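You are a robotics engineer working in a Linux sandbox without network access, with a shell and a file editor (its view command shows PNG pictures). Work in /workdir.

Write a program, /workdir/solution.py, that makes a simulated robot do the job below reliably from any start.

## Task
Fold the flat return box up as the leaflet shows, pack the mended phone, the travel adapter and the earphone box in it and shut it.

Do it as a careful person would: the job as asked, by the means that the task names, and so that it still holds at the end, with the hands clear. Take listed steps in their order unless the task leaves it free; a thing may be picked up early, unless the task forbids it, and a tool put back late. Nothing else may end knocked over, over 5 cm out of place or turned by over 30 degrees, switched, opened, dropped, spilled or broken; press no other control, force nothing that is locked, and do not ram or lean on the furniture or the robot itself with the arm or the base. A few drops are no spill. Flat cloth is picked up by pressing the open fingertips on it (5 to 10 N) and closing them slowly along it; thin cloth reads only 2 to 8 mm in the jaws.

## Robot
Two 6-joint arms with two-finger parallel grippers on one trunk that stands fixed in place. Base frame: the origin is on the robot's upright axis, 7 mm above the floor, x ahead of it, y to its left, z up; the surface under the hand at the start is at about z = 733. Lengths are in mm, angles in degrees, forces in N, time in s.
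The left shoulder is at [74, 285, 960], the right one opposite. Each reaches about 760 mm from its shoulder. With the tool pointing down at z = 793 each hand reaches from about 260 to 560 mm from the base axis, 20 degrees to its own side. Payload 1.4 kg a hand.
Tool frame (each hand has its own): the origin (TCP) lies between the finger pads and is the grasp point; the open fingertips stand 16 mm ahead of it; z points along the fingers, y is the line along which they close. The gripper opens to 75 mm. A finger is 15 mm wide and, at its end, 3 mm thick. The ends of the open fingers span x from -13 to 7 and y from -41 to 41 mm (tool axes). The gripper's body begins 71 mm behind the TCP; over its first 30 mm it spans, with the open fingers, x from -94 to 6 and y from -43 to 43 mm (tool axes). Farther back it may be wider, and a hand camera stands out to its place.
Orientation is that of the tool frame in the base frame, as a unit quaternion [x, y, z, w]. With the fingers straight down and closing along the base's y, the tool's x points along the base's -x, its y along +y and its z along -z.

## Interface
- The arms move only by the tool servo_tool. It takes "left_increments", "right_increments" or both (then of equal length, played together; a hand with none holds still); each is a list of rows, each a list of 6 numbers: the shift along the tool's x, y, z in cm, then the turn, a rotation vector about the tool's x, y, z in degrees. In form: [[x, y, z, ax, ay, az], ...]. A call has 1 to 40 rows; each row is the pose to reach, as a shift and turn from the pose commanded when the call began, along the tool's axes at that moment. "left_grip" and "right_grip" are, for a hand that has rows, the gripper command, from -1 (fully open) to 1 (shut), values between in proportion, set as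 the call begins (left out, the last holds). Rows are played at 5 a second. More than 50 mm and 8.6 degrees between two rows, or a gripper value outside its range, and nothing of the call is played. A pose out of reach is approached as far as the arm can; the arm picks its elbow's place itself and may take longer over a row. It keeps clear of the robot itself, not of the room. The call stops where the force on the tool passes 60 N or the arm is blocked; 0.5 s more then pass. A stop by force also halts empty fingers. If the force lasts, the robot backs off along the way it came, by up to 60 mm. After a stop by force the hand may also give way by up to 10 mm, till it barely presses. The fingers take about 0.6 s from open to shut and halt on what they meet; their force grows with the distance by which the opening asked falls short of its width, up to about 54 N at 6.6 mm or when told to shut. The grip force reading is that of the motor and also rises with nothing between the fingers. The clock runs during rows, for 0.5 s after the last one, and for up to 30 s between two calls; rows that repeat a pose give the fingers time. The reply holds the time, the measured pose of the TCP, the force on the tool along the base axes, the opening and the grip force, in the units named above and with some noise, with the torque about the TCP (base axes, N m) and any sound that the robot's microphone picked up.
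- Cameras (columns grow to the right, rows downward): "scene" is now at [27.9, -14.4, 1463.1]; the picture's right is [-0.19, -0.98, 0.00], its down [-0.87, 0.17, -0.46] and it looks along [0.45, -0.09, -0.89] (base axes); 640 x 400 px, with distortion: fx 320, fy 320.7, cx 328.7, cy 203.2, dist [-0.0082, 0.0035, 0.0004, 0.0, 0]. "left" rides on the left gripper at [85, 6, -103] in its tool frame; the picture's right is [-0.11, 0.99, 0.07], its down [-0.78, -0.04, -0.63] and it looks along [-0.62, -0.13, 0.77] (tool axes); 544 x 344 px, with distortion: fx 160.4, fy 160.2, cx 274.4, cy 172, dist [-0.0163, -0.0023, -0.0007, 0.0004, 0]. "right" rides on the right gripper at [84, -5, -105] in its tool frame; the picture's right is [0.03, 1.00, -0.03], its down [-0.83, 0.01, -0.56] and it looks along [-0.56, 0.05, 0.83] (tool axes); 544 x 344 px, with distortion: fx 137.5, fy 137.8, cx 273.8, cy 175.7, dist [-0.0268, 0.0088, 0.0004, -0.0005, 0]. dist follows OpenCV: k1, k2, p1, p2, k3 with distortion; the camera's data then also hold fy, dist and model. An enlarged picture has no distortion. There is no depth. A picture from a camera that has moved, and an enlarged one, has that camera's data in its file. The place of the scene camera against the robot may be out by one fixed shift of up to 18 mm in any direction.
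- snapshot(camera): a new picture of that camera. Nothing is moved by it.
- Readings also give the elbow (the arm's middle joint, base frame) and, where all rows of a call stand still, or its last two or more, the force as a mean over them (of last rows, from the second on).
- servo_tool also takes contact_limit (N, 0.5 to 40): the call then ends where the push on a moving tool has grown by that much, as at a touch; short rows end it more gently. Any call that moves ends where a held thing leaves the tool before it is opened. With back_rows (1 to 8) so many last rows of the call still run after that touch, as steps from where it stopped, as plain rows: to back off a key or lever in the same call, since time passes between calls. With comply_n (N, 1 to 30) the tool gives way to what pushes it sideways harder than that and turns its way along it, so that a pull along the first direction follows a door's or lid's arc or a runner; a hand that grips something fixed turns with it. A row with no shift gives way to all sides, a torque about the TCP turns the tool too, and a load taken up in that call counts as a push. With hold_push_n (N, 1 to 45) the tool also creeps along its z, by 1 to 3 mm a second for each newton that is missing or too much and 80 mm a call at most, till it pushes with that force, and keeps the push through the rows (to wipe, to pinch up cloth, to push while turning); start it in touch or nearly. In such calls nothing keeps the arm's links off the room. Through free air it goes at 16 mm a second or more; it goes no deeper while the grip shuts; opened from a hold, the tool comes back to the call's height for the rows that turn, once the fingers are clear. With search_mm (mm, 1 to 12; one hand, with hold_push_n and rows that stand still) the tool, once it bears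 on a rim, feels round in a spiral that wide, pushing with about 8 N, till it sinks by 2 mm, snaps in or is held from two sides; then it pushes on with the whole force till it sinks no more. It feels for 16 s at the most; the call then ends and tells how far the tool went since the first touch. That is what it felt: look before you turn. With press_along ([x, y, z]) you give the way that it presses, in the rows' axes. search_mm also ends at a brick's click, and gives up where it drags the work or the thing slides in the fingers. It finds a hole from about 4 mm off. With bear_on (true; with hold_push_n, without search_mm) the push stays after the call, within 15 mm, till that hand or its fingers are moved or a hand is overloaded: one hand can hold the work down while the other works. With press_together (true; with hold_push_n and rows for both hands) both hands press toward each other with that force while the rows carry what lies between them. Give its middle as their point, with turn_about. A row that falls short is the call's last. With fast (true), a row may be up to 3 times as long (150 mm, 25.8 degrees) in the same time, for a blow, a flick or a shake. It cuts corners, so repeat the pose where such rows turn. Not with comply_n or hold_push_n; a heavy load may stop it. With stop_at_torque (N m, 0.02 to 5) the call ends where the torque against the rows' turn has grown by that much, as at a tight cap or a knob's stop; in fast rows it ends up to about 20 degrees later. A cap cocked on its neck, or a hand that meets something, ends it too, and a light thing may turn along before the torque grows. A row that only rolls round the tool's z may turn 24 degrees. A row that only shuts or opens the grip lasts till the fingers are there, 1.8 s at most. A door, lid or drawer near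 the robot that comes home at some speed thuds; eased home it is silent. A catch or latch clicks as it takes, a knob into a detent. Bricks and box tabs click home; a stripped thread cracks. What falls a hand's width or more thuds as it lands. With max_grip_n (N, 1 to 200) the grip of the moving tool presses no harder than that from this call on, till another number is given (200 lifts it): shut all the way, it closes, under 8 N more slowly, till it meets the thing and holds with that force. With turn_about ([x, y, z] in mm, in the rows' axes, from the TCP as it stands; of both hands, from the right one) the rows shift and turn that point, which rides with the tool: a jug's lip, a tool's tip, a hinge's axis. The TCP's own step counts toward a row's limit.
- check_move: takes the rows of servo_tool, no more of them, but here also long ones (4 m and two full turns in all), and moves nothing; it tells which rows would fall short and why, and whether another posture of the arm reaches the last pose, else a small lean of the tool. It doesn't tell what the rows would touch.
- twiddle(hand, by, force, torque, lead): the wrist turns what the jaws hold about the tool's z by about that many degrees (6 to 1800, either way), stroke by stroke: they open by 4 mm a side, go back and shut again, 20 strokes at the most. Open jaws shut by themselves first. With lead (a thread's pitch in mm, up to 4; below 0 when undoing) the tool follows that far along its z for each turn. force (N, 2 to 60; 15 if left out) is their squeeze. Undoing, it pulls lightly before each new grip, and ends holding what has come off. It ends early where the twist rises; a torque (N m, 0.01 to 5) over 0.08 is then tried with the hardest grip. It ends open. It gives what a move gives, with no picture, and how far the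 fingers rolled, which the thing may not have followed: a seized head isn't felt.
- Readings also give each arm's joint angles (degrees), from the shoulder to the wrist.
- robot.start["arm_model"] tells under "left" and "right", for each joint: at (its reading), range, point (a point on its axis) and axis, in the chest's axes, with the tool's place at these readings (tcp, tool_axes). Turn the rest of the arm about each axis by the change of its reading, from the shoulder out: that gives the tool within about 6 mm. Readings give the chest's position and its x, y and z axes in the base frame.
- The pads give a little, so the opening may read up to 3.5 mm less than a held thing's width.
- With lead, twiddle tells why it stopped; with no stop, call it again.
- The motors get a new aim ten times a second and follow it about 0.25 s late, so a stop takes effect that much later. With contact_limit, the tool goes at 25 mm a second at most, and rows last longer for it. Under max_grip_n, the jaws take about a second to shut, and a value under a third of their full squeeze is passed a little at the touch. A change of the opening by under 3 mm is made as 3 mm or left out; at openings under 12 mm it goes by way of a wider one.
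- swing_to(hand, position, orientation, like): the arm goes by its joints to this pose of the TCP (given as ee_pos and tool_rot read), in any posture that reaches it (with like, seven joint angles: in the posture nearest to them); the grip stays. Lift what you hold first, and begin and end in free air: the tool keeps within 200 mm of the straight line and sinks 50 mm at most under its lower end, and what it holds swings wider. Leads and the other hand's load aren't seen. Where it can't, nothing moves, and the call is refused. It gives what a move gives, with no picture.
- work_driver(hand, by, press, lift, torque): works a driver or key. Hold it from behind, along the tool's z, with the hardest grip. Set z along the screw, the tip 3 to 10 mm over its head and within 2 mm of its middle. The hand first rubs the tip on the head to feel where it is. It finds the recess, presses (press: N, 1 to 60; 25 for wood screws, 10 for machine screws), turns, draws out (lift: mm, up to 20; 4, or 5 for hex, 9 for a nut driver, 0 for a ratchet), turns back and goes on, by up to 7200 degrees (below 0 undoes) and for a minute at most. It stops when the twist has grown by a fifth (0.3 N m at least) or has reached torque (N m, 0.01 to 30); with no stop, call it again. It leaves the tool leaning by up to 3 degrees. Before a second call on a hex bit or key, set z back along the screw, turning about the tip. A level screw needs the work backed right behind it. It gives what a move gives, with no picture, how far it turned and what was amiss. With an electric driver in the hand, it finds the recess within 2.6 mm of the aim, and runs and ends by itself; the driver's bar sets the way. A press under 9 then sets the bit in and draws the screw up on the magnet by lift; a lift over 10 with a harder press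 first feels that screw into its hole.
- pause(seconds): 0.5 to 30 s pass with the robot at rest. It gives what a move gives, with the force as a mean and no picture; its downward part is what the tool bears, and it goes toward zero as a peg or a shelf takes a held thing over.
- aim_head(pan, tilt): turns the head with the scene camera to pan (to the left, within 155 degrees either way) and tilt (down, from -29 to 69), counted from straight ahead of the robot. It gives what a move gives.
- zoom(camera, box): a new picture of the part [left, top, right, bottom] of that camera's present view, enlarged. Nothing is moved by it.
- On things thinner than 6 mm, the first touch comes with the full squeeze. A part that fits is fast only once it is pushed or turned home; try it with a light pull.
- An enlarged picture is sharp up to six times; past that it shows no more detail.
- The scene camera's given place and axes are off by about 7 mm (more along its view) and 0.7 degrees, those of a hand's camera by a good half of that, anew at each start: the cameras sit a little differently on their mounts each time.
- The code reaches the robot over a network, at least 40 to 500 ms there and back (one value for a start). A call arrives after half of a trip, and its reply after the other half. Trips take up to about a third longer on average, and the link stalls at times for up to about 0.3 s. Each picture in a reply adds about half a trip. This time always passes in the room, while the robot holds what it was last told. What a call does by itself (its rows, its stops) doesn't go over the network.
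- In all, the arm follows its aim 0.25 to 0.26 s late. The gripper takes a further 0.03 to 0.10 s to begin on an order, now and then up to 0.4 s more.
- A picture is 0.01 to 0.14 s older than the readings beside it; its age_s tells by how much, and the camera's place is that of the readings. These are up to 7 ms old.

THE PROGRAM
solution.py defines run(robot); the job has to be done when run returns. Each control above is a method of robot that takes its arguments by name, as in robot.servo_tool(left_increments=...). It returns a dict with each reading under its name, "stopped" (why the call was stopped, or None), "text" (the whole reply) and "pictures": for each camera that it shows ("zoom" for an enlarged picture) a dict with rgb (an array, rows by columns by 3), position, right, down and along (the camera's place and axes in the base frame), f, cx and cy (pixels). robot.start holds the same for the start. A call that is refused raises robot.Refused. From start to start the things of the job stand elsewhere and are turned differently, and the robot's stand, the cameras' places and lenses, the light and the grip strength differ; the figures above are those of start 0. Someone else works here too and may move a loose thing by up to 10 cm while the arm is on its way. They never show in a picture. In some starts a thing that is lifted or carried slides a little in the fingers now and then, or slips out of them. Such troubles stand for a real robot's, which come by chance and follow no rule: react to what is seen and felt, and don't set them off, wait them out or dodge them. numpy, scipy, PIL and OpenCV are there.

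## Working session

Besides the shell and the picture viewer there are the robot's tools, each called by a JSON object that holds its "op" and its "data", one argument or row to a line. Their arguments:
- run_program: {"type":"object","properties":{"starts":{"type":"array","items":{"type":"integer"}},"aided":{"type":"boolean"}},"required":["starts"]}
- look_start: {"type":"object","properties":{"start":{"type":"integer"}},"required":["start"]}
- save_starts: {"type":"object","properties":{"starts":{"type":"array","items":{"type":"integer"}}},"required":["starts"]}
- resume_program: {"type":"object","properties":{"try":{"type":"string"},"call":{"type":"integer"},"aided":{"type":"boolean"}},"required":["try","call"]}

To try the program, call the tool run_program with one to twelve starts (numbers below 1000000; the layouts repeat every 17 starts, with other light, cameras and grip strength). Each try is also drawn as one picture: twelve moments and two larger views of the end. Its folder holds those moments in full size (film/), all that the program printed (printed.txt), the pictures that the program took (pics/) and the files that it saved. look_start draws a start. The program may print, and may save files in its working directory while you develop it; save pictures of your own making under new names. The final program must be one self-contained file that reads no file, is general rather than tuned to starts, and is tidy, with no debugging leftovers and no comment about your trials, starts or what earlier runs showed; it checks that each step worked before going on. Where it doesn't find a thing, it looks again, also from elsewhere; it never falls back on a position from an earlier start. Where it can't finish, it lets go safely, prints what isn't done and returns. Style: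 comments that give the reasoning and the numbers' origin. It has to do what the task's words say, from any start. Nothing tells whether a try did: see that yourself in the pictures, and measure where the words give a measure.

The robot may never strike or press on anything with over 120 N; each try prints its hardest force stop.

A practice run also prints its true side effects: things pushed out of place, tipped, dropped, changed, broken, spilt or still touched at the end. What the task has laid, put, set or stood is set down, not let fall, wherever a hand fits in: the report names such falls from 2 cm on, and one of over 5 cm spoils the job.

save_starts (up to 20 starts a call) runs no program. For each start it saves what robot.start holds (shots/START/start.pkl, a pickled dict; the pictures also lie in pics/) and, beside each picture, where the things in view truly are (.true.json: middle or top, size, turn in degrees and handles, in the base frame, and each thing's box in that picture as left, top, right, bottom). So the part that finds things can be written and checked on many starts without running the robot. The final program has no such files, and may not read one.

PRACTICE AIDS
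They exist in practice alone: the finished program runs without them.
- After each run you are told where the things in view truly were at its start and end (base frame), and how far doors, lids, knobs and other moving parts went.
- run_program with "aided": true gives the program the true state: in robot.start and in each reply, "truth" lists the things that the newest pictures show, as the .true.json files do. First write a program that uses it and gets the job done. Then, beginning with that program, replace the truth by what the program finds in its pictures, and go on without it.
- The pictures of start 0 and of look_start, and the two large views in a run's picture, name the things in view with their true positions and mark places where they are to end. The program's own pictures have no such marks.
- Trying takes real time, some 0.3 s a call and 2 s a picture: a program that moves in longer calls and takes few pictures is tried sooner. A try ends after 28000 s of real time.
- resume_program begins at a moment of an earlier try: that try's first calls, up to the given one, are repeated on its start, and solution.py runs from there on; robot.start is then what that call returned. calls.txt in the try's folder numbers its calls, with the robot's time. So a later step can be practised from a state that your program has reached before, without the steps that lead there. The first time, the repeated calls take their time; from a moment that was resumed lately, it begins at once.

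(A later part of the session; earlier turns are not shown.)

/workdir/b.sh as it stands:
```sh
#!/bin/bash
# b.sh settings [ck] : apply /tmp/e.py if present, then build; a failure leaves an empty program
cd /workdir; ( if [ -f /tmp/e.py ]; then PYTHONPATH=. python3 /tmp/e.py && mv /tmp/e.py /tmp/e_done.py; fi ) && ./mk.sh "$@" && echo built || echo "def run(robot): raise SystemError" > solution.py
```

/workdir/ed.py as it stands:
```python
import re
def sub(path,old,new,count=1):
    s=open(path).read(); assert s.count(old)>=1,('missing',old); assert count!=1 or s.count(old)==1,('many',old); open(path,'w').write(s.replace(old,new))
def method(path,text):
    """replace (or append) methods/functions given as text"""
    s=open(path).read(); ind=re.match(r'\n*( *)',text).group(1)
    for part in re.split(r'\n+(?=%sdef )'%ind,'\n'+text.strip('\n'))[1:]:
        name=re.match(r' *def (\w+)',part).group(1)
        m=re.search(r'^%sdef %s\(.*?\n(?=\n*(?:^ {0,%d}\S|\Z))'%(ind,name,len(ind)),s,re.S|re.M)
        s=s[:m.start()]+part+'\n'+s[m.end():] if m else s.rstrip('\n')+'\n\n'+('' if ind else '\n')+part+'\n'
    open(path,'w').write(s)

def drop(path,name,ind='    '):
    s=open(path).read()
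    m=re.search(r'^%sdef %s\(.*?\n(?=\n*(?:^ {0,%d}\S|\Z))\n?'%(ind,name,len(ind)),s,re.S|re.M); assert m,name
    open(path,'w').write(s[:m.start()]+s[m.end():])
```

```bash
cd /workdir && head -c 29000 src/job.py
```

```text
# ---------------------------------------------------------------- the job
# How far ahead the box stands (mm), and which of its points must be over the table. The hands work between the
# shoulder plate (x = 230) and the end of their reach (630), so the box comes nearer for the work on its lid.
FOR_SIDES, FOR_FRONT, FOR_WINGS, FOR_FLAP, FOR_SHUTTING = (430, -55), (430, -205), (325, -5), (325, -45), (420, -100)
# Where the other hand pins the card meanwhile (x, y, heading, leans), clear of the working hand and the raised panels.
PIN_FOR_SIDES, PIN_FOR_FRONT, PIN_FOR_ROLL = (-22, 32, 180, -7, 20), (-25, -35, 155, 3, 38), (25, 39, 125, 4, 22)
PIN_FOR_WINGS, PIN_FOR_FLAP = (180, 30, 125, -10, 28), (-10, 20, 95, 0, 30)
GRASP_HEIGHT = 8.0   # mm: the fingertips stay above the cables that lie beside the phone
RAISED = 15.0        # mm: a fingertip gets under an edge that stands so high


class Job(Worker):
    """The steps. Each returns whether a look confirmed it, and may be called again."""

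    def square_up(self):
        """Lay the blank square to the robot, and calibrate the arms there."""
        self.find_blank()
        if not self.is_at(self.square_place(), 15, 8, 6):
            self.calibrate(SURVEY_POSES[:3])
            self.lay_square()
            self.find_blank()
        self.calibrate(SURVEY_POSES)
        return self.is_at(self.square_place(), 25, 25, 10)

    def side_up(self, arm):
        name = self.side_of(arm)
        rest, ears = self.angles[name], [name.replace("side", end + " ear") for end in ("front", "back")]
        self.working = {name: (0, 110), **dict.fromkeys(ears, (-60, 10))}
        if self.attempt and self.angles[self.side_of(self.rig.left)] < 5:          # something may have been put beside it
            self.lay_square()
        elif self.attempt and arm is self.rig.right and self.facing > 0:
            self.bring(*FOR_SIDES)
        self.hold(self.rig.other(arm), *PIN_FOR_SIDES)
        if self.rise(name) < RAISED:
            self.pry(arm, (-15, arm.sign * 140.6), (0, -arm.sign), arm.name + " side", 14, 4, (180, 0, 0), 23)
            self.look(None, {name: (0, 25, 70)})          # on a slippery table the card gives way
        self.travel({arm: self.at(attitude(180, 0, 35, arm.sign), (0, arm.sign * 155, 5))}, height=60, grip=0)
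        # Angle, part of the width, N toward the crease, N round it. The first two slide along the table. Past 140 degrees
        # the ears have to give way, which takes 15 N. A crease keeps 0.55 of a bend that lasts 2.5 s.
        steps = np.array([(2, 1.15, 0, -3), (3, 0.88, 3, -3), (25, 0.8, 2.5, 3.5), (45, 0.75, 1, 5), (70, 0.68, 0, 5),
                          (95, 0.65, 0, 5), (115, 0.68, 0.5, 6), (135, 0.72, 1, 7), (155, 0.72, 1.5, 22)])
        if rest > 20:
            steps[:, 2:] *= np.clip((steps[:, :1] - rest) / 40, 0, 1)
        self.fold_up(arm, steps, 2.5 if rest < 70 else 0.5)
        return self.check(arm, {name: 90, **dict.fromkeys(ears, -35)})[name] > 83 - self.attempt

    def ear_in(self, arm, end):
        side, name = arm.name + " side", f"{arm.name} {end} ear"
        self.working = {side: (55, 105), name: (-50, 105)}
        self.bring(*FOR_SIDES)
        self.hold(self.rig.other(arm), *PIN_FOR_SIDES)
        through = self.fold_ear(arm, end)
        if end == "back":
            self.right_side(arm)
        seen = self.check(arm, {name: 82 if through else 20})
        return through and seen[name] > 70 - 3 * self.attempt

    def front_up(self):
        arm, holder = self.rig.arms
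        walls = {name: (50, self.angles[name], 95) for name in FOLDS if "side" in name}
        self.working = {"front": (0, 95), "top": (0, 95), "inner": (0, 100)}
        if "click" not in self.rig.heard:
            self.bring(*FOR_FRONT)
            if self.attempt:          # only a view from the side tells the three folds apart
                self.travel({arm: self.at(attitude(90, 10, 25), (-100, 150, 110))}, height=110, grip=0)
                self.check(arm)
            if self.rise("inner") < RAISED:
                self.hold(holder, *PIN_FOR_FRONT)
                self.pry(arm, (-176, 54), (1, 0), "front", 7.5, 2.5, (86, 0, 20), 66)
                self.look(arm, {"front": (0, 15, 50), "top": (0, 15, 50)})
                if self.rise("inner") < RAISED:
                    return False
            self.hold(holder, *PIN_FOR_ROLL)
            try:
                self.roll_front(arm)
                self.click_home(arm, holder)
            finally:          # unlatched, the wall springs open and would wedge itself in the jaws
                self.rig.move({arm: arm.stay()}, push={arm: NO_PUSH}, grip={arm: 70}, dwell=4, max_grip_n=200)
            self.let_up(arm, (0, 0, 115 - self.tip(arm)[2]))
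            self.say("off", arm)  # DEV
        self.park(arm, holder)
        self.look(None, {**walls, "front": (40, 90, 95), "top": (50, 90, 95), "inner": (40, 90, 100)})
        if self.angles["front"] < 62:          # it springs back to 52 degrees
            self.rig.heard = ""
            return False
        self.angles.update({"front": 90, "top": 90, "inner": 90, "left front ear": 90, "right front ear": 90})
        # Tabs that only stand on the floor look the same as those in their slots, but they haven't clicked.
        return "click" in self.rig.heard

    def back_up(self):
        arm, holder = self.rig.arms
        self.working = {"rock": (0, 70)}
        if self.angles["rock"] < 10:
            self.bring(*FOR_WINGS)
        self.hold(holder, *PIN_FOR_WINGS)
        self.fold_back(arm)
        return self.check(arm, {"rock": 44})["rock"] > 33

    def wing_in(self, arm):
        name, rock = arm.name + " wing", self.angles["rock"]
        self.working = {name: (0, 105), "rock": (rock - 8, rock + 4)}
        if self.angles[name] < 30:
            self.raise_wing(arm)
            if self.check(arm, {name: 45})[name] < 30:
                return False
        self.hold(self.rig.other(arm), *PIN_FOR_WINGS)
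        self.travel({arm: self.at(attitude(180, -12, 35, arm.sign), (198, arm.sign * 138, 18))}, grip=0)
        # Angle, part of the width, N toward the crease, N round it.
        steps = [(22, 1.0, 0, 0), (45, 0.8, 0.5, 2), (70, 0.75, 0, 4.5), (95, 0.7, 0, 5), (125, 0.72, 1, 6), (152, 0.72, 1.5, 6)]
        # A wing that stays short of 90 degrees may land on the side's rim: it passes it by only 1.3 mm.
        self.fold_up(arm, steps, 4, 198, 87.2, 41, -12)
        return self.check(arm, {name: 93})[name] > 88 - self.attempt

    def flap_in(self):
        arm, holder = self.rig.arms
        self.bring(*FOR_FLAP)
        self.hold(holder, *PIN_FOR_FLAP)
        if self.attempt:
            self.look_at_lid((0, 30, 75))
        self.fold_flap(arm)
        return self.look_at_lid((0, 57, 75))["flap"] > 42

    def look_at_lid(self, flap):
        """The left hand's camera sees the open lid in profile. flap is (least, expected, most)."""
        arm, lid = self.rig.left, self.angles["lid"]
        self.travel({arm: self.at(attitude(90, -14, 25), (150, 170, 130))}, height=max(130, self.tip(arm)[2]), grip=0)
        return self.look(arm, {"rock": (0, 0, 60), "back": (0, 43, 95), "lid": (-15, lid if lid > 12 else 0, 100), "flap": flap})

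    def stand_tray(self):
        arm, other = self.rig.arms
        self.release()
        self.park(other)
        self.right_tray(arm)
        self.angles.update(back=self.angles["back"] + self.angles["rock"], rock=0.0)
        self.let_up(arm, (0, 0, 70))
        angles = self.look_at_lid((-1, 0, 1))
        return angles["rock"] < 8 and angles["back"] > 25

    def pry(self, arm, edge, inward, crease, push, lift, turn, height):
        """Raise a flat panel's edge so high: the outer finger's pad presses against it and takes it up by friction.

        The hand leans back until the other finger hovers over the card. It then turns with the panel, since the tip
        rides over the edge once it stands 30 degrees askew on it. Opened any wider, it would meet the holding hand.
        """
        rig, holder, push = self.rig, self.rig.other(arm), push + self.attempt % 3
        edge, inward = np.array([*edge, 0.0]), np.array([*inward, 0.0])
        axes = rot(np.cross(inward, EZ), 11) @ attitude(*turn, arm.sign)
        pad = TIP - (0, 14 * np.sign(axes[:, 1] @ inward), 0)

        def from_pin():          # on a slippery table the card gives way, and the holder with it
            return apply(inv(self.frame) @ arm.now, pad) - self.tip(holder) * FLAT
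        pin, brace = holder.push, self.along(-0.5 * push * inward)
        self.travel({arm: self.at(axes, edge - 2 * inward + 25 * EZ, pad)}, height=65, grip=42)
        rig.move({arm: self.at(axes, edge - 2 * inward - EZ, pad)}, speed=40, dwell=1)
        rig.move({arm: shifted(arm.stay(), self.along(2 * inward - 2 * EZ))}, push={arm: self.along(5 * inward - 6 * EZ)})
        rig.move({arm: arm.goal}, grip={arm: 28}, dwell=3)          # this brings the tip to the edge even if it sticks on the table
        self.say("open", arm)  # DEV
        if from_pin()[2] > 8:
            raise Failed("something lies beside the card")
        rig.move({arm: shifted(arm.stay(), self.along(inward)), holder: holder.goal},
                 push={arm: self.along(push * inward - 5 * EZ), holder: pin + brace}, dwell=1)
        self.say("bear", arm)  # DEV
        bite, (_, point, axis, _) = from_pin(), PANELS[crease]
        if (bite + self.tip(holder) - edge) @ inward > 18:
            raise Failed("the finger has slipped over the card's edge")
        for angle in (1, *range(5, 50, 4)):
            fold = turn_about(axis, (*point, 0), angle)
            place = self.at(rot(axis, min(angle, 18)) @ axes, bite + self.tip(holder) * FLAT + apply(fold, edge) - edge, pad)
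            # The push turns less than the path: it would hold down a short panel that lags behind.
            fade = np.interp(angle, (6, 22, 50), (1, 0.8, 0.45))
            force = rot(axis, 0.72 * angle) @ (fade * push * inward + lift * min(1.0, angle / 13) * EZ)
            rig.move({arm: place, holder: holder.goal}, push={arm: self.along(force), holder: pin + fade * brace}, speed=40)
            self.say("lift", arm)  # DEV
            way = from_pin() - bite
            if way[2] > height or way @ inward > 10 + 0.6 * way[2]:          # done, or slipped off
                break
        rig.take(self.robot.pause(seconds=2))
        rig.move({arm: arm.stay(), holder: holder.goal}, push={arm: NO_PUSH, holder: pin})
        self.let_up(arm, -14 * inward + 20 * EZ)
        self.say("let go", arm)  # DEV

    def fold_ear(self, arm, end):
        s, e = arm.sign, -1 if end == "front" else 1
        side, name = arm.name + " side", f"{arm.name} {end} ear"
        path, forces = [], []
        for angle in (-45, -10, 22, 45, 68, 90) + ((116, 141) if end == "front" else (105, 117)):
            part = np.clip(angle / 90, 0, 1)
            axes = attitude(50, 0, 22 - 12 * part, s) if e < 0 else attitude(180 - 45 * part, -20, 25 - 10 * part, s)
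            panel = panel_poses({side: min(self.angles[side], 92) - 3 * part, name: angle})[name]
            # A low push tips the side in least: the ear's corner would else dip into the seams that it passes over.
            path.append(self.at(axes, apply(panel, (e * 106, s * np.interp(angle, (45, 90), (107, 120)), np.interp(angle, (-45, 30), (-34, -5))))))
            forces.append(self.along(panel[:3, 2] * 2.0 * (angle > 0)))
        self.travel({arm: path[0]}, height=80)
        self.rig.move({arm: path[1:]}, push={arm: forces[1:]}, speed=70, dwell=1)
        self.say("ear", arm)  # DEV
        self.rig.take(self.rig.robot.pause(seconds=5))
        lack = np.linalg.norm(apply(arm.now, TIP) - apply(arm.goal, TIP))
        self.rig.move({arm: path[-3:1:-1]}, push={arm: NO_PUSH}, speed=90)
        self.say("ear free %.0f" % lack, arm)  # DEV
        return lack < 22

    def right_side(self, arm):
        """The ears have pulled the side outward, which lifts their ends above the front wall: push it upright again."""
        path = [self.at(attitude(180, 0, 30, arm.sign), (0, arm.sign * y, 27)) for y in (135, 93, 135)]
        self.travel({arm: path[0]}, height=75)
        self.rig.move({arm: path[1]}, push={arm: self.along((0, -4 * arm.sign, 0))}, speed=50, dwell=10)
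        self.say("upright", arm)  # DEV
        self.rig.move({arm: path[2]}, push={arm: NO_PUSH}, speed=40)

    def roll_front(self, arm):
        """Raise the front wall, and push its top and inner wall over and down until the jaws stand astride it.

        Sticky pads don't slide on the card, so the fingertip stays 40 mm from the last crease all the way. Pushed
        nearer to that crease, the inner wall would jam where its tabs have to ride over the floor.
        """
        rig = self.rig
        # Rows: x and z of the inner fingertip, opening, lean, and for the roll the N inward and downward.
        if self.angles["front"] + self.angles["top"] + self.angles["inner"] < 90:
            self.travel({arm: self.on_front(arm, -190, 6, 0, -5)}, height=self.rise("inner") + 25, grip=0)
            path = [(-172, 4, 0, -10), (-155, 30, 0, -16), (-128, 60, 0, -20), (-100, 82, 0, -20)]
            over = [(-85, 89, 30, -20, 2, 0), (-69, 94, 64, -20, 3, 0), (-47, 89, 64, -18, 4, 2), (-31, 77, 64, -16, 3, 4.5),
                    (-26, 56, 62, -10, 1, 5.5), (-27, 45, 50, -7, 1, 5.5)]
        else:          # folded before and sprung half way back: the outer finger raises it
            self.travel({arm: self.on_front(arm, -44, 45, 72, -14)}, height=110, grip=72)
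            path = [(-30, 52, 72, -16), (-12, 64, 72, -24)]
            over = [(-28, 58, 50, -24, 6, 0), (-28, 45, 47, -14, 5, 3)]
        rig.move({arm: [self.on_front(arm, *p) for p in path]}, push={arm: self.along((3, 0, 0))}, speed=60)
        self.say("front up", arm)  # DEV
        self.angles.update(front=52, top=56, inner=50)          # where it springs back to
        for *place, inward, down in over + [(-32, 34, 43, -5, 2, 6), (-44, 22, 31, -3, 2, 7), (-48, 16, 26, -2, 2, 20)]:
            rig.move({arm: self.on_front(arm, *place)}, push={arm: self.along((inward, 0, -down))}, grip={arm: place[2]}, speed=45)
            self.say("roll", arm)  # DEV

    def fold_flap(self, arm):
        """Draw the lid up with the far finger, take the flap in the jaws and tip it toward the tray while the lid goes down."""
        rig, s = self.rig, arm.sign

        def flap(slope, fold):
            return self.box @ panel_poses({"back": slope, "flap": fold})["flap"]

        def hook(slope, away=0.0):
            end = apply(inv(self.box) @ flap(slope, self.angles["flap"]), (293.5, s * 25, 0))
            return self.at(attitude(90, -8, 25, s), end + away * EX, (0, s * 32, -4))
        slope = self.angles["back"] + 0.75 * self.angles["lid"]
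        self.travel({arm: hook(slope, 14)}, height=self.rise("flap") + 35, grip=64)
        self.say("behind flap", arm)  # DEV
        slopes = np.linspace(slope, 68, 5)
        rig.move({arm: [hook(a, -2) for a in slopes]}, push={arm: [self.along(rot(-EY, a) @ (-3, 0, 1)) for a in slopes]}, speed=50, dwell=1)
        self.say("lid up", arm)  # DEV
        if DRY: self.angles.update(back=75, flap=23)  # DEV
        held = inv(flap(75, 23)) @ self.at(attitude(90, -8, 25, s), apply(inv(self.box) @ flap(75, 23), (263, s * 17, CARD / 2)))
        rig.move({arm: flap(75, 23) @ held}, push={arm: NO_PUSH}, grip={arm: 30}, speed=30, dwell=2)
        rig.move({arm: arm.goal}, grip={arm: 0}, dwell=5, max_grip_n=30)
        self.say("pinch", arm)  # DEV
        # A slight pull keeps the crease between back wall and lid straight.
        bends = [(68, 36), (60, 50), (52, 66), (44, 82), (38, 96), (34, 108)]
        rig.move({arm: [flap(*b) @ held for b in bends]}, push={arm: [self.along(rot(-EY, b[0]) @ (3, 0, -1)) for b in bends]}, speed=60, dwell=10)
        self.say("flap", arm)  # DEV
        if DRY: self.angles.update(back=43, flap=55)  # DEV
        rig.move({arm: [flap(*b) @ held for b in ((40, 85), (44, 60))]}, push={arm: NO_PUSH}, speed=60)
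        rig.move({arm: arm.goal}, grip={arm: 40}, dwell=3, max_grip_n=200)
        self.let_up(arm, (-8, 10, 65))
        self.say("flap free", arm)  # DEV

    def swing_lid(self, arm):
        """Take the flap between the open jaws and draw the lid over with the far finger.

        The back wall has to be up before the lid's own crease reaches 60 degrees, or the wings jam on the back ears.
        A fresh crease is stiff enough for that. If it is worked already, the finger starts deeper and drags the wall up.
        """
        rest, start = self.angles["lid"], self.angles["back"] + self.angles["lid"]
        worked, path, forces = np.clip((rest - 20) / 30, 0, 1), [], []
        for slope in np.linspace(start, 152, 12):
            back = min(90, slope - rest - np.interp(slope - start, (0, 55), (0, 12)))
            reach = np.interp(slope, (75, 110), (18, 28)) + worked * np.interp(slope, (115, 150), (19, 0))
            path.append(self.astride(arm, back, slope - back, reach, np.interp(slope, (45, 80, 110, 135, 152), (-8, -16, -12, 6, 22))))
            forces.append(self.along((-1.6, 0, np.interp(slope, (45, 100), (0, 2 * worked - 1.5)))))          # down, or the box tips
        behind = self.along(np.interp(start, (40, 100), (28, 16)) * EX)          # the flap comes midway between the jaws
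        self.travel({arm: shifted(path[0], behind)}, height=self.rise("flap") + 25, grip=72)
        self.say("astride", arm)  # DEV
        path[0] = shifted(path[0], self.along(4 * EX))          # it meets the lid rising: pushed level, that would act as a strut
        if FINE:  # DEV
            for p, f in zip(path[:-1], forces): self.rig.move({arm: p}, push={arm: f}, speed=50); self.say("fine " + I(apply(inv(self.box) @ p, TIP)) + " lid at " + I(apply(inv(boxT(self, 1)), self.robot.truth["lid"]["centre"])), arm)  # DEV
            path, forces = path[-1:], forces[-1:]  # DEV
        self.rig.move({arm: path}, push={arm: forces}, speed=50, dwell=1)
        self.say("swing", arm)  # DEV

    def plant(self, arm, x, y, heading, lean):
        """Stand the shut fingers on the table against a wall of the box, as a stop for it."""
        axes = attitude(heading, lean, 37, arm.sign)
        self.travel({arm: self.at(axes, (x + 10 * np.sign(x), y, 14))}, height=75, grip=0)
        self.rig.move({arm: self.at(axes, (x, y, 12))}, speed=35, dwell=1)
        self.rig.settle(arm, 2.5)
        self.rig.move({arm: self.at(axes, (x, y, 0))}, speed=35, dwell=1)
        self.rig.move({arm: arm.stay()}, push={arm: -12 * EZ}, dwell=1)
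        self.say("stop", arm)  # DEV

    def shut(self):
        """The left hand works the lid. The right one is a stop, first before the box and then behind its back wall."""
        arm, stop = self.rig.arms
        self.working = {"rock": (0, 60), "back": (0, 95), "lid": (-15, 100), "flap": (0, 110)}
        if self.angles["back"] + self.angles["lid"] > 165:          # the flap is inside the wall already
            self.travel({arm: self.astride(arm, 88, 75, 50, 0)}, grip=72)
            self.press_home(arm)
        else:
            self.survey()          # the items are out of the way now, so the box can stand where the left hand reaches best
            self.bring(*FOR_SHUTTING)
            self.lower_lid(arm, stop)
            self.plant(stop, 80, 25, 100, 16)          # in line with the other hand, or the box would turn
            self.bend_flap(arm)
            self.tuck(arm)
            self.press_home(arm)
            self.let_up(stop, (15, -60, 15))
        self.park(stop)
        self.travel({arm: self.at(attitude(110, -10, 35), (-30, 130, 60))})
        self.angles["flap"] = 86          # out of sight if all is well
        angles = self.look(arm, {"back": (30, 88, 95), "lid": (20, 93, 100)})
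        return angles["back"] + angles["lid"] > 172

    def press_home(self, arm):
        """The far finger presses the lid down flush."""
        self.rig.move({arm: self.astride(arm, 88, 91, 52, 2)}, push={arm: self.along((0, -1.5 * arm.sign, -7))}, grip={arm: 72}, speed=30, dwell=2)
        self.say("home p " + I(arm.push), arm)  # DEV
        self.rig.take(self.robot.pause(seconds=15))          # the lid's crease loses some of its spring
        self.say("pressed", arm)  # DEV
        self.let_up(arm, (0, 30 * arm.sign, 60))
        self.say("free", arm)  # DEV

    def fold_back(self, arm):
        """Fold the back wall's crease with the lid pinned flat: the stiff tray is the lever."""
        s, rock = arm.sign, self.angles["rock"]

        def place(angle, away=0.0):
            floor = panel_poses({"rock": angle})["floor"]
            return self.at(attitude(90, -8, 35, s), apply(floor, (-75 - away, s * 45, 36)))
        self.travel({arm: place(rock, 14)}, height=self.rise("top") + 23, grip=0)
        self.rig.move({arm: place(rock, -1)}, push={arm: self.along(rot(EY, rock) @ (6, 0, 0))}, speed=35, dwell=1)
        self.say("at front", arm)  # DEV
        angles = np.linspace(rock + 8, 88, 9)
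        self.rig.move({arm: [place(a) for a in angles]}, push={arm: [self.along(rot(EY, a) @ (8, 0, 0)) for a in angles]}, speed=55)
        if DRY: self.angles.update(rock=88); self.rig.move({arm: arm.goal})  # DEV
        self.say("rock", arm)  # DEV
        self.rig.take(self.rig.robot.pause(seconds=10))
        self.rig.move({arm: [place(70), place(55)]}, push={arm: [self.along(rot(EY, a) @ (5, 0, -1)) for a in (70, 55)]}, speed=60)
        if DRY: self.angles.update(rock=44)  # DEV
        self.let_up(arm, (-20, 0, 30))
        self.travel({arm: self.at(attitude(120, 0, 20, s), (40, s * 190, 140))})
        self.say("rocked", arm)  # DEV

    def right_tray(self, arm):
        """Press the tipped tray down on the table, which swings the lid up."""
        s, rock = arm.sign, self.angles["rock"]

        def place(angle, off=0.0):
            return self.at(attitude(100, 5 + angle / 4, 28, s), apply(panel_poses({"rock": angle})["floor"], (22, s * 5, CARD + off)))
        self.travel({arm: place(rock, 85)}, height=100, grip=0)
        self.rig.move({arm: [place(a) for a in np.linspace(rock, 0, 5)] + [place(0, -3)]}, speed=50)
        self.say("righted", arm)  # DEV

    def tuck(self, arm):
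        """The hand turns down with the lid, in small steps, since the near finger must not get caught inside the wall."""
        if SPOIL and not self.attempt: raise Failed("test")  # DEV
        step = self.box @ turn_about(-EY, (HALF_X + 3, 0, 51), 2) @ inv(self.box)
        while apply(inv(self.box) @ arm.now, (6, -arm.sign * arm.width / 2, 16))[2] > 58:
            if arm.push[2] < -11:          # any more would flatten it
                raise Failed("the flap has met the front wall")
            self.rig.follow(arm, step @ arm.goal)
            self.say("in " + I(apply(inv(self.box) @ arm.goal, TIP)) + " p " + I(arm.push), arm)  # DEV
        if self.look(arm, {"back": (80, 88, 92), "lid": (60, 84, 95), "flap": (45, 105, 130)})["flap"] < 80:
            raise Failed("the flap has not gone in")
        # The far finger goes on down while the near one leaves over the wall: 3 N for the lid's spring, 2 for the rubbing flap.
        # The jaws open as the hand leans back, or they would lock on the lid.
        for lid, lean, width in ((83, -10, 56), (86, -4, 67)):
            self.rig.move({arm: self.astride(arm, 88, lid, 52, lean, width)}, push={arm: self.along((0, -arm.sign, -5))},
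                          grip={arm: width}, speed=30, dwell=1)
            if DRY: self.angles.update(lid=lid, flap=90)  # DEV
            self.say("home", arm)  # DEV

    def packed(self, item):
        """Whether the item lies in the tray, clear of the lid's wings and flap; also its pose, if it is in there."""
        inner = np.abs(apply(inv(self.box), PLAN)[..., :2]) < (HALF_X, HALF_Y)
        match, place = self.zoom(self.box[:3, 3], 130).find_item(item, self.box[2, 3] + CARD, inner.all(-1))
        self.spotted("in box", item, match, place)  # DEV
        if match < 1.15:
            return False, None
        x, y, _ = apply(inv(self.box) @ place, [(a, b * item.size[1] / 2, 0) for a in (-item.size[0] / 2, item.size[0] / 2 + item.pins) for b in (-1, 1)]).T
        return -55 < x.min() and x.max() < 74 and np.abs(y).max() < 85, place

    def find(self, item):
        """Search the table for an item: in three enlarged pictures, and then from above with each hand."""
        z, where = self.box[2, 3], (self.table.top > 0) & ~around(self.box, 90)
        enough = item.match - 0.05 * self.attempt
        sights = [self.zoom((500, y, z), 290) for y in (260, 0, -260)]
        match, place = max((s.find_item(item, z, where) for s in sights), key=lambda m: m[0])
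        self.spotted("scene", item, match, place)  # DEV
        for arm in self.rig.arms:
            if match < enough:
                self.travel({arm: tip_at(attitude(180, -10, 0, arm.sign), (450, arm.sign * 230, z + 150))})
                match, place = self.hand_sight(arm).find_item(item, z, where)
                self.park(arm)
        if match < enough:
            raise Failed(f"the {item.name} is not to be seen")
        match, closer = self.zoom(place[:3, 3], 110).find_item(item, z, around(place, 25))
        self.spotted("closer", item, match, closer)  # DEV
        return closer if match > 1.4 else place

    def choose_grasp(self, item, place):
        """The arm, the pose of its fingers across the item's width, and how far the hand leans toward its camera.

        About 15 degrees of that lean will keep the fingers' backs off the tray's side; more, or a roll, extends the reach.
        """
        def has_room(grasp):
            parts = apply(grasp, [(90, 0, -122), (-95, 40, -60), (-95, -40, -60), (0, 45, -60), (0, -45, -60)])
            x, y, z = apply(inv(self.box), parts).T
            on_box = (np.abs(y) < 105) & (np.abs(x - 75) < 165) & (z < np.interp(x, (70, 190), (65, 180)))
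            return not on_box.any() and self.table.between_ends(parts)

        arms = sorted(self.rig.arms, key=lambda arm: -arm.sign * place[1, 3])
        leans = sorted(product(range(-20, 40, 7), range(-30, 31, 6)), key=lambda a: abs(a[0] - 16) + 2 * abs(a[1]))
        for arm, (pitch, roll) in product(arms, leans):
            for turned in sorted((place, place @ flat_pose(0, 0, 0, 180)), key=lambda t: t[0, 0] - arm.sign * t[1, 0]):
                grasp = turned @ tip_at(rot(EX, roll) @ attitude(0, pitch), (-4, 0, GRASP_HEIGHT))
                q = arm.solve(grasp)
                if q is not None and q[2] > 42 and all(self.can_reach(arm, shifted(grasp, h * EZ)) for h in (0, 70)) and has_room(grasp):
                    return arm, grasp, pitch
        raise Failed(f"the {item.name} is out of reach")

    def pick(self, item, place):
        """Hover, look whether the item is still there, and take it."""
        arm, grasp, pitch = self.choose_grasp(item, place)
        self.travel({arm: shifted(grasp, 70 * EZ)}, height=0, grip=item.size[1] + 18)
        match, seen = self.hand_sight(arm).find_item(item, place[2, 3], around(place, 30))
        self.spotted("hand", item, match, seen)  # DEV
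        # The item's body may hide its pins from this camera.
        seen = min((seen, seen @ flat_pose(0, 0, 0, 180)), key=lambda way: gap(place, way)[1])
        if match < 0.85 or max(gap(place, seen)) > 18:
            raise Failed(f"the {item.name} is no longer where it was seen")
        grasp = seen @ inv(place) @ grasp
        self.rig.move({arm: shifted(grasp, 22 * EZ)}, speed=60, dwell=1)
        self.rig.settle(arm, 2.5)
        self.rig.move({arm: grasp}, speed=35, dwell=1)
        self.rig.settle(arm)
        self.say("at item", arm)  # DEV
        self.rig.move({arm: arm.goal}, grip={arm: 0}, dwell=6, max_grip_n=item.squeeze)
        self.say("grip", arm)  # DEV
        return arm, pitch, seen

    def pack(self, item, slot):
        self.bring(*FOR_SHUTTING)
        self.release()
        self.park(*self.rig.arms)
        self.look()
        done, place = self.packed(item) if self.attempt else (False, None)
        if done:
            return True
        arm, pitch, place = self.pick(item, self.find(item) if place is None else place)
        # How far from the item's middle, pins included, the fingers have taken it, counted toward the camera.
        grasp = inv(place) @ arm.now
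        along = (apply(grasp, TIP)[0] - item.pins / 2) * np.sign(grasp[0, 0])
        self.rig.carrying = True
        try:
            self.carry(arm, item, flat_pose(*slot, CARD, arm.sign * 90) @ tip_at(attitude(0, np.clip(pitch, 12, 22)), (along, 0, GRASP_HEIGHT)))
        finally:
            self.put_down(arm)
        self.park(arm)
        self.look()
        return self.packed(item)[0]

    def put_down(self, arm):
        """Lower what the hand holds until something bears 
```

```bash
cd /workdir && tail -c +29001 src/job.py
```

```text
it, open a little and draw the fingers out."""
        self.rig.carrying = False
        self.rig.take(self.robot.pause(seconds=0.5))
        if arm.width > 10:
            self.rig.move({arm: shifted(arm.goal, (GRASP_HEIGHT - 3 - self.tip(arm)[2]) * EZ)}, speed=35, dwell=1)
        self.say("down", arm)  # DEV
        self.rig.move({arm: arm.stay()}, grip={arm: arm.width + 7}, dwell=4, max_grip_n=200)
        self.let_up(arm, (0, 0, 80 - self.tip(arm)[2]))
        self.say("out", arm)  # DEV

    def steps(self):
        """In the leaflet's order."""
        left, right = self.rig.arms
        ears = [(f"folding the {arm.name} {end} ear in", self.ear_in, arm, end) for arm in (right, left) for end in ("front", "back")]
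        return [("laying the flat box square", self.square_up),
                ("folding the left side up", self.side_up, left),
                ("folding the right side up", self.side_up, right),
                *ears,
                ("rolling the front wall over", self.front_up),
                ("folding the back wall up", self.back_up),
                ("folding the left wing in", self.wing_in, left),
                ("folding the right wing in", self.wing_in, right),
                ("standing the box on its floor", self.stand_tray),
                ("folding the flap in", self.flap_in),
                ("packing the phone", self.pack, PHONE, (38, 8)),
                ("packing the travel adapter", self.pack, ADAPTER, (-19, 36)),
                ("packing the earphone box", self.pack, EARPHONES, (-19, -42)),
                ("shutting the lid", self.shut)]

    def persist(self, step, *details):
        """Try a step until a look confirms it. Returns what went wrong last, or None."""
        self.working = {}
        for self.attempt in range(6):
            try:
                if step(*details):
                    return None
                trouble = "it did not hold"
            except (Failed, self.robot.Refused) as error:
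                trouble = str(error)
                self.trouble()  # DEV
                with suppress(Failed, self.robot.Refused):
                    self.back_off()
                    self.park(*self.rig.arms)
                    if self.table:
                        self.check()
                        self.survey()
            self.robot.note("AGAIN", step.__name__, trouble)  # DEV
            if self.attempt + 1 >= TRIES: break  # DEV
        return trouble

    def shove(self, to, down):
        """Move the blank between two fingertips at its side edges: from above, they may grip it less than the table does.

        They bear on the table with down (N): sticky ones follow best without, slippery ones may need it to keep the edges.
        """
        rig, arms = self.rig, self.rig.arms

        def beside(arm, x, y=155, z=0):
            return self.at(attitude(180, 0, 3, arm.sign), (x, arm.sign * y, z))

        def merit(x):
            return min(min(30, self.table.room(beside(arm, x)[:3, 3])) * self.can_reach(arm, beside(arm, x)) for arm in arms) - abs(x) / 20
        x, before = max(range(-80, 81, 20), key=merit), self.box
        self.travel({arm: beside(arm, x, z=40) for arm in arms}, height=40)
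        self.look()
        if self.is_at(before, 8, 8, 4):
            rig.move({arm: beside(arm, x, z=-6) for arm in arms}, speed=45, dwell=1)
            squeeze = {arm: self.along((0, -9.0 * arm.sign, 0)) for arm in arms}
            rig.move({arm: [arm.stay(), beside(arm, x, 143, self.tip(arm)[2])] for arm in arms},
                     push={arm: [-5 * EZ, squeeze[arm] - 3.5 * EZ] for arm in arms}, speed=25, dwell=1)
            self.say("squeeze", arms[0]); self.say("squeeze", arms[1])  # DEV
            motion = [blend(self.box, to, s) @ inv(self.box) for s in np.linspace(0.1, 1, 10)]
            rig.move({arm: [m @ arm.goal for m in motion] for arm in arms},
                     push={arm: [m[:3, :3] @ squeeze[arm] - down * EZ for m in motion] for arm in arms}, speed=45, dwell=1)
            self.box = to
            rig.insist(arms, dict.fromkeys(arms, NO_PUSH), FLAT)
            self.say("shoved", arms[0]); self.say("shoved", arms[1])  # DEV
            rig.move({arm: [shifted(arm.stay(), self.along((0, y * arm.sign, z))) for y, z in ((0, 0), (8, 8), (12, 45))] for arm in arms},
                     push=dict.fromkeys(arms, NO_PUSH), speed=60)
            self.look()

    def fold_up(self, arm, steps, seconds, x=0.0, crease=HALF_Y, width=WALL, pitch=0):
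        """With the fingertips behind a side or wing, press it far over for a while, since it springs half way back."""
        s = arm.sign

        def place(angle, radius=0.65):
            axes = attitude(180, pitch, np.clip(65 - 0.3 * angle, 20, 35), s)
            return self.at(axes, self.on_side(arm, angle, radius * width, 3, x, crease))
        forces = [self.along(rot(EX, s * a) @ (0, -s * inward, turning)) for a, _, inward, turning in steps]
        self.rig.move({arm: [place(a, r) for a, r, _, _ in steps]}, push={arm: forces}, speed=45)
        self.say("up", arm)  # DEV
        self.rig.take(self.robot.pause(seconds=seconds))
        self.say("folded", arm)  # DEV
        if self.tip(arm)[2] < 5:
            raise Failed("the finger has slipped off the card")
        self.rig.move({arm: [place(120), place(85), place(50, 0.8), place(35, 1.35)]}, push={arm: NO_PUSH}, speed=70)
        self.say("free", arm)  # DEV

    def astride(self, arm, back, lid, reach, lean, width=72.0):
        """The pose with the open jaws over the flap's crease and the far fingertip so far past it, outside the lid."""
        s = arm.sign
        crease = apply(panel_poses({"back": back, "lid": lid})["lid"], (253.5, s * 22, CARD / 2))
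        touch = crease + rot(-EY, max(back + lid, 90 - lean)) @ (-reach, 0, -CARD / 2)
        return self.at(rot(EY, lean) @ attitude(90, 0, np.interp(back + lid, (100, 135), (31, 41)), s), touch, (6, s * width / 2, 16))

    def on_front(self, arm, x, z, width, lean):
        """The pose with the jaws across the front wall, and the fingertip on the box's inner side at x, z."""
        return self.at(rot(EY, lean) @ attitude(90, 0, 25, arm.sign), (x, arm.sign * 55, z), (0, arm.sign * width / 2, 16))

    def click_home(self, arm, presser):
        """The jaws squeeze the double wall, which brings the tabs over their slots, and the other hand presses on its top."""
        rig, axes = self.rig, attitude(180, 0, 22, presser.sign)
        for turn, force in enumerate((34, 38, 42)):
            # Leaning outward, the inner finger lifts the tabs over the floor. The closed wall is 9.7 mm thick.
            for _ in range(5):
                rig.move({arm: [self.on_front(arm, -63, 16, 9, lean) for lean in (3, 3, -5, -5, -5, 1 + turn, 1 + turn)]},
                         push={arm: self.along((1, 0, -2))}, grip={arm: 0}, dwell=1, max_grip_n=200)
                self.say("squeeze", arm)  # DEV
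                if DRY: arm.width = 8  # DEV
                if arm.width < 9.7:
                    break
            if not 5 < arm.width < 11:
                raise Failed("the front wall has not closed between the jaws")
            if not turn:
                self.release()
                x = self.tip(arm)[0] + 4          # the box has followed the jaws; the pressing finger gives way to the front
                self.travel({presser: self.at(axes, (x, presser.sign * 50, 68))}, height=80)
                rig.move({presser: self.at(axes, (x, presser.sign * 50, 52))}, speed=35)
            rig.move({presser: presser.goal}, push={presser: -force * EZ}, dwell=1)
            self.say("press", presser)  # DEV
            if self.tip(presser)[2] < 33:
                raise Failed("the finger has slipped off the front wall")
            # Sticky pads hold the inner wall up until they open.
            rig.move({arm: arm.stay()}, push={arm: NO_PUSH}, grip={arm: 16}, dwell=4)
            self.say("loose", arm)  # DEV
            if "click" in rig.heard:
                break
            rig.move({presser: presser.goal}, push={presser: -8 * EZ}, dwell=1)
        self.let_up(presser, (0, 0, 25))
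        self.say("pressed", presser)  # DEV

    def raise_wing(self, arm):
        """One hand tips the tray back, so that the lid hovers. The other takes the wing in its jaws and bends it up."""
        rig, s, helper, rock = self.rig, arm.sign, self.rig.other(arm), self.angles["rock"]
        name = arm.name + " wing"

        def hook(angle, away=0.0):
            rim = apply(panel_poses({"rock": angle})["floor"], (-63, -s * 30, 51))
            return self.at(attitude(95, 0, 28, -s), rim + (9 + away, 0, -18))

        def jaws(hover, angle, away=0.0):
            grasp = tip_at(rot(EX, -s * 90) @ attitude(180, -12), (200, s * 104, CARD / 2))
            return shifted(self.box @ panel_poses({"back": hover, name: angle})[name] @ grasp, self.along((0, s * away, 0)))
        self.release()
        # Slippery jaws would squeeze the card out if it lay more than 38 degrees askew in them.
        self.travel({helper: hook(rock, 20), arm: jaws(4.5, 34, 32)}, height=110, grip={helper: 0, arm: 36})
        rig.move({helper: [hook(rock), hook(max(rock - 12, 29))]}, speed=30, dwell=1)          # it would topple at 26 degrees
        self.say("tipped", helper)  # DEV
        rig.settle(arm, 2.5)
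        rig.move({arm: jaws(4.5, 34)}, speed=30, dwell=1)
        self.say("under", arm)  # DEV
        rig.move({helper: hook(rock, 20)}, speed=60)
        rig.move({arm: arm.goal}, grip={arm: 0}, dwell=5)
        self.say("pinch", arm)  # DEV
        self.park(helper)
        rig.move({arm: [jaws(0, angle) for angle in (50, 70, 90, 105)]}, push={arm: -2 * EZ}, dwell=4)
        self.say("bent", arm)  # DEV
        rig.move({arm: jaws(0, 60)}, push={arm: NO_PUSH})
        rig.move({arm: arm.goal}, grip={arm: 24}, dwell=3)
        self.let_up(arm, (0, s * 30, 45))

    def carry(self, arm, item, target):
        """Take an item to just over its target (box frame): low, in case it slips out, and round the raised lid."""
        def go(stage):
            if abs(arm.width - item.size[1]) > 9:
                raise Failed(f"the {item.name} is not in the fingers")
            self.travel({arm: stage}, height=apply(stage, TIP)[2] - self.box[2, 3])
            self.say("carry", arm)  # DEV
        go(shifted(arm.goal, 35 * EZ))
        x, y, _ = self.tip(arm)
        if x > 40 and max(x, abs(y)) > HALF_Y:
            wide = np.sign(y) * max(abs(y), 195)
            go(shifted(arm.goal, self.along((0, wide - y, 10))))
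            go(self.box @ shifted(target, (-10, wide - apply(target, TIP)[1], 55)))
        before = self.box
        go(shifted(before @ target, 65 * EZ))
        self.look()
        if self.is_at(before, 6, 6, 3):          # the look without the hand in the way was the better one
            self.box = before
        go(shifted(self.box @ target, 65 * EZ))
        self.rig.settle(arm)
        self.rig.move({arm: shifted(self.box @ target, 10 * EZ)}, speed=50, dwell=1)
        self.rig.settle(arm, 2.5)
        self.say("low", arm)  # DEV

    def square_place(self):
        return self.table.station(*FOR_SIDES, 0 if self.facing > 0 else 180)

    def lay_square(self):
        to = self.square_place()
        for down in (0, 0, 4, 0):
            if not self.is_at(to, 12, 8, 5):
                self.release()
                self.shove(to, down)

    def bend_flap(self, arm):
        """The far finger slides along the lid toward its hinge, so that the near one bends the flap in.

        It takes 98 degrees to pass inside the front wall; over 125 would spoil the flap's spring, which keeps the lid shut.
        The near fingertip stays 26 mm under the lid: any deeper, the flap's edge would jam on its pad like a strut.
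        """
        rig, lean, reach = self.rig, -1, 28
        rig.move({arm: self.astride(arm, 88, 65, reach, lean, 56)}, push={arm: -1.5 * EZ}, grip={arm: 56}, speed=35, dwell=1)
        for turn in range(12):
            angles = self.look(arm, {"back": (75, 88, 92), "lid": (40, 66, 95), "flap": (45, self.angles["flap"], 130)})
            lid = self.box @ panel_poses(angles)["lid"]
            beyond, _, depth = apply(inv(lid) @ arm.now, (6, -arm.sign * arm.width / 2, 16)) - (253.5, 0, 0)
            self.say("bend " + I(apply(inv(self.box) @ arm.goal, TIP)) + " near " + I((beyond, depth)) + " p " + I(arm.push), arm)  # DEV
            if beyond < -4.5:
                return
            if beyond > 8:          # not yet on the flap; a degree of lean is a millimetre of depth
                lean += np.clip(depth - 26, -4, 4)
            step = np.clip((beyond + 7) / 2.5, 3.5, 10)
            reach += step
            rig.follow(arm, self.astride(arm, 88, 65, reach, lean, 56), self.along((0.1, 0, -0.06)) * step * (beyond < 15))
        raise Failed("the flap has not bent in")

    def lower_lid(self, arm, stop):
        """Swing the lid over until its flap hangs above the front wall; the stop then goes round the box."""
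        rig = self.rig
        self.park(stop)
        self.look_at_lid((52 - 8 * self.attempt, 57, 62 + 8 * self.attempt))
        self.plant(stop, -81, -5, 45, -15)
        self.swing_lid(arm)
        self.let_up(stop, (-12, -40, 8))
        axes = attitude(90, 0, 35, stop.sign)
        rig.move({stop: [self.at(axes, p) for p in ((-95, -150, 40), (20, -170, 75))]})
        angles = self.look(stop, {"back": (30, 90, 100), "lid": (0, 60, 85), "flap": (40, 58, 100)})
        if angles["back"] + angles["lid"] < 140:
            raise Failed("the lid has not followed the finger")
        rig.move({stop: [self.at(axes, p) for p in ((110, -150, 75), (110, -40, 75))]})
```

```bash
cd /workdir && cat > /tmp/e.py <<'E'
from ed import *
sub('src/job.py','(86, 0, 20), 66)','(86, 0, 20), 76)')
E
./b.sh ""
```

```text
built
```

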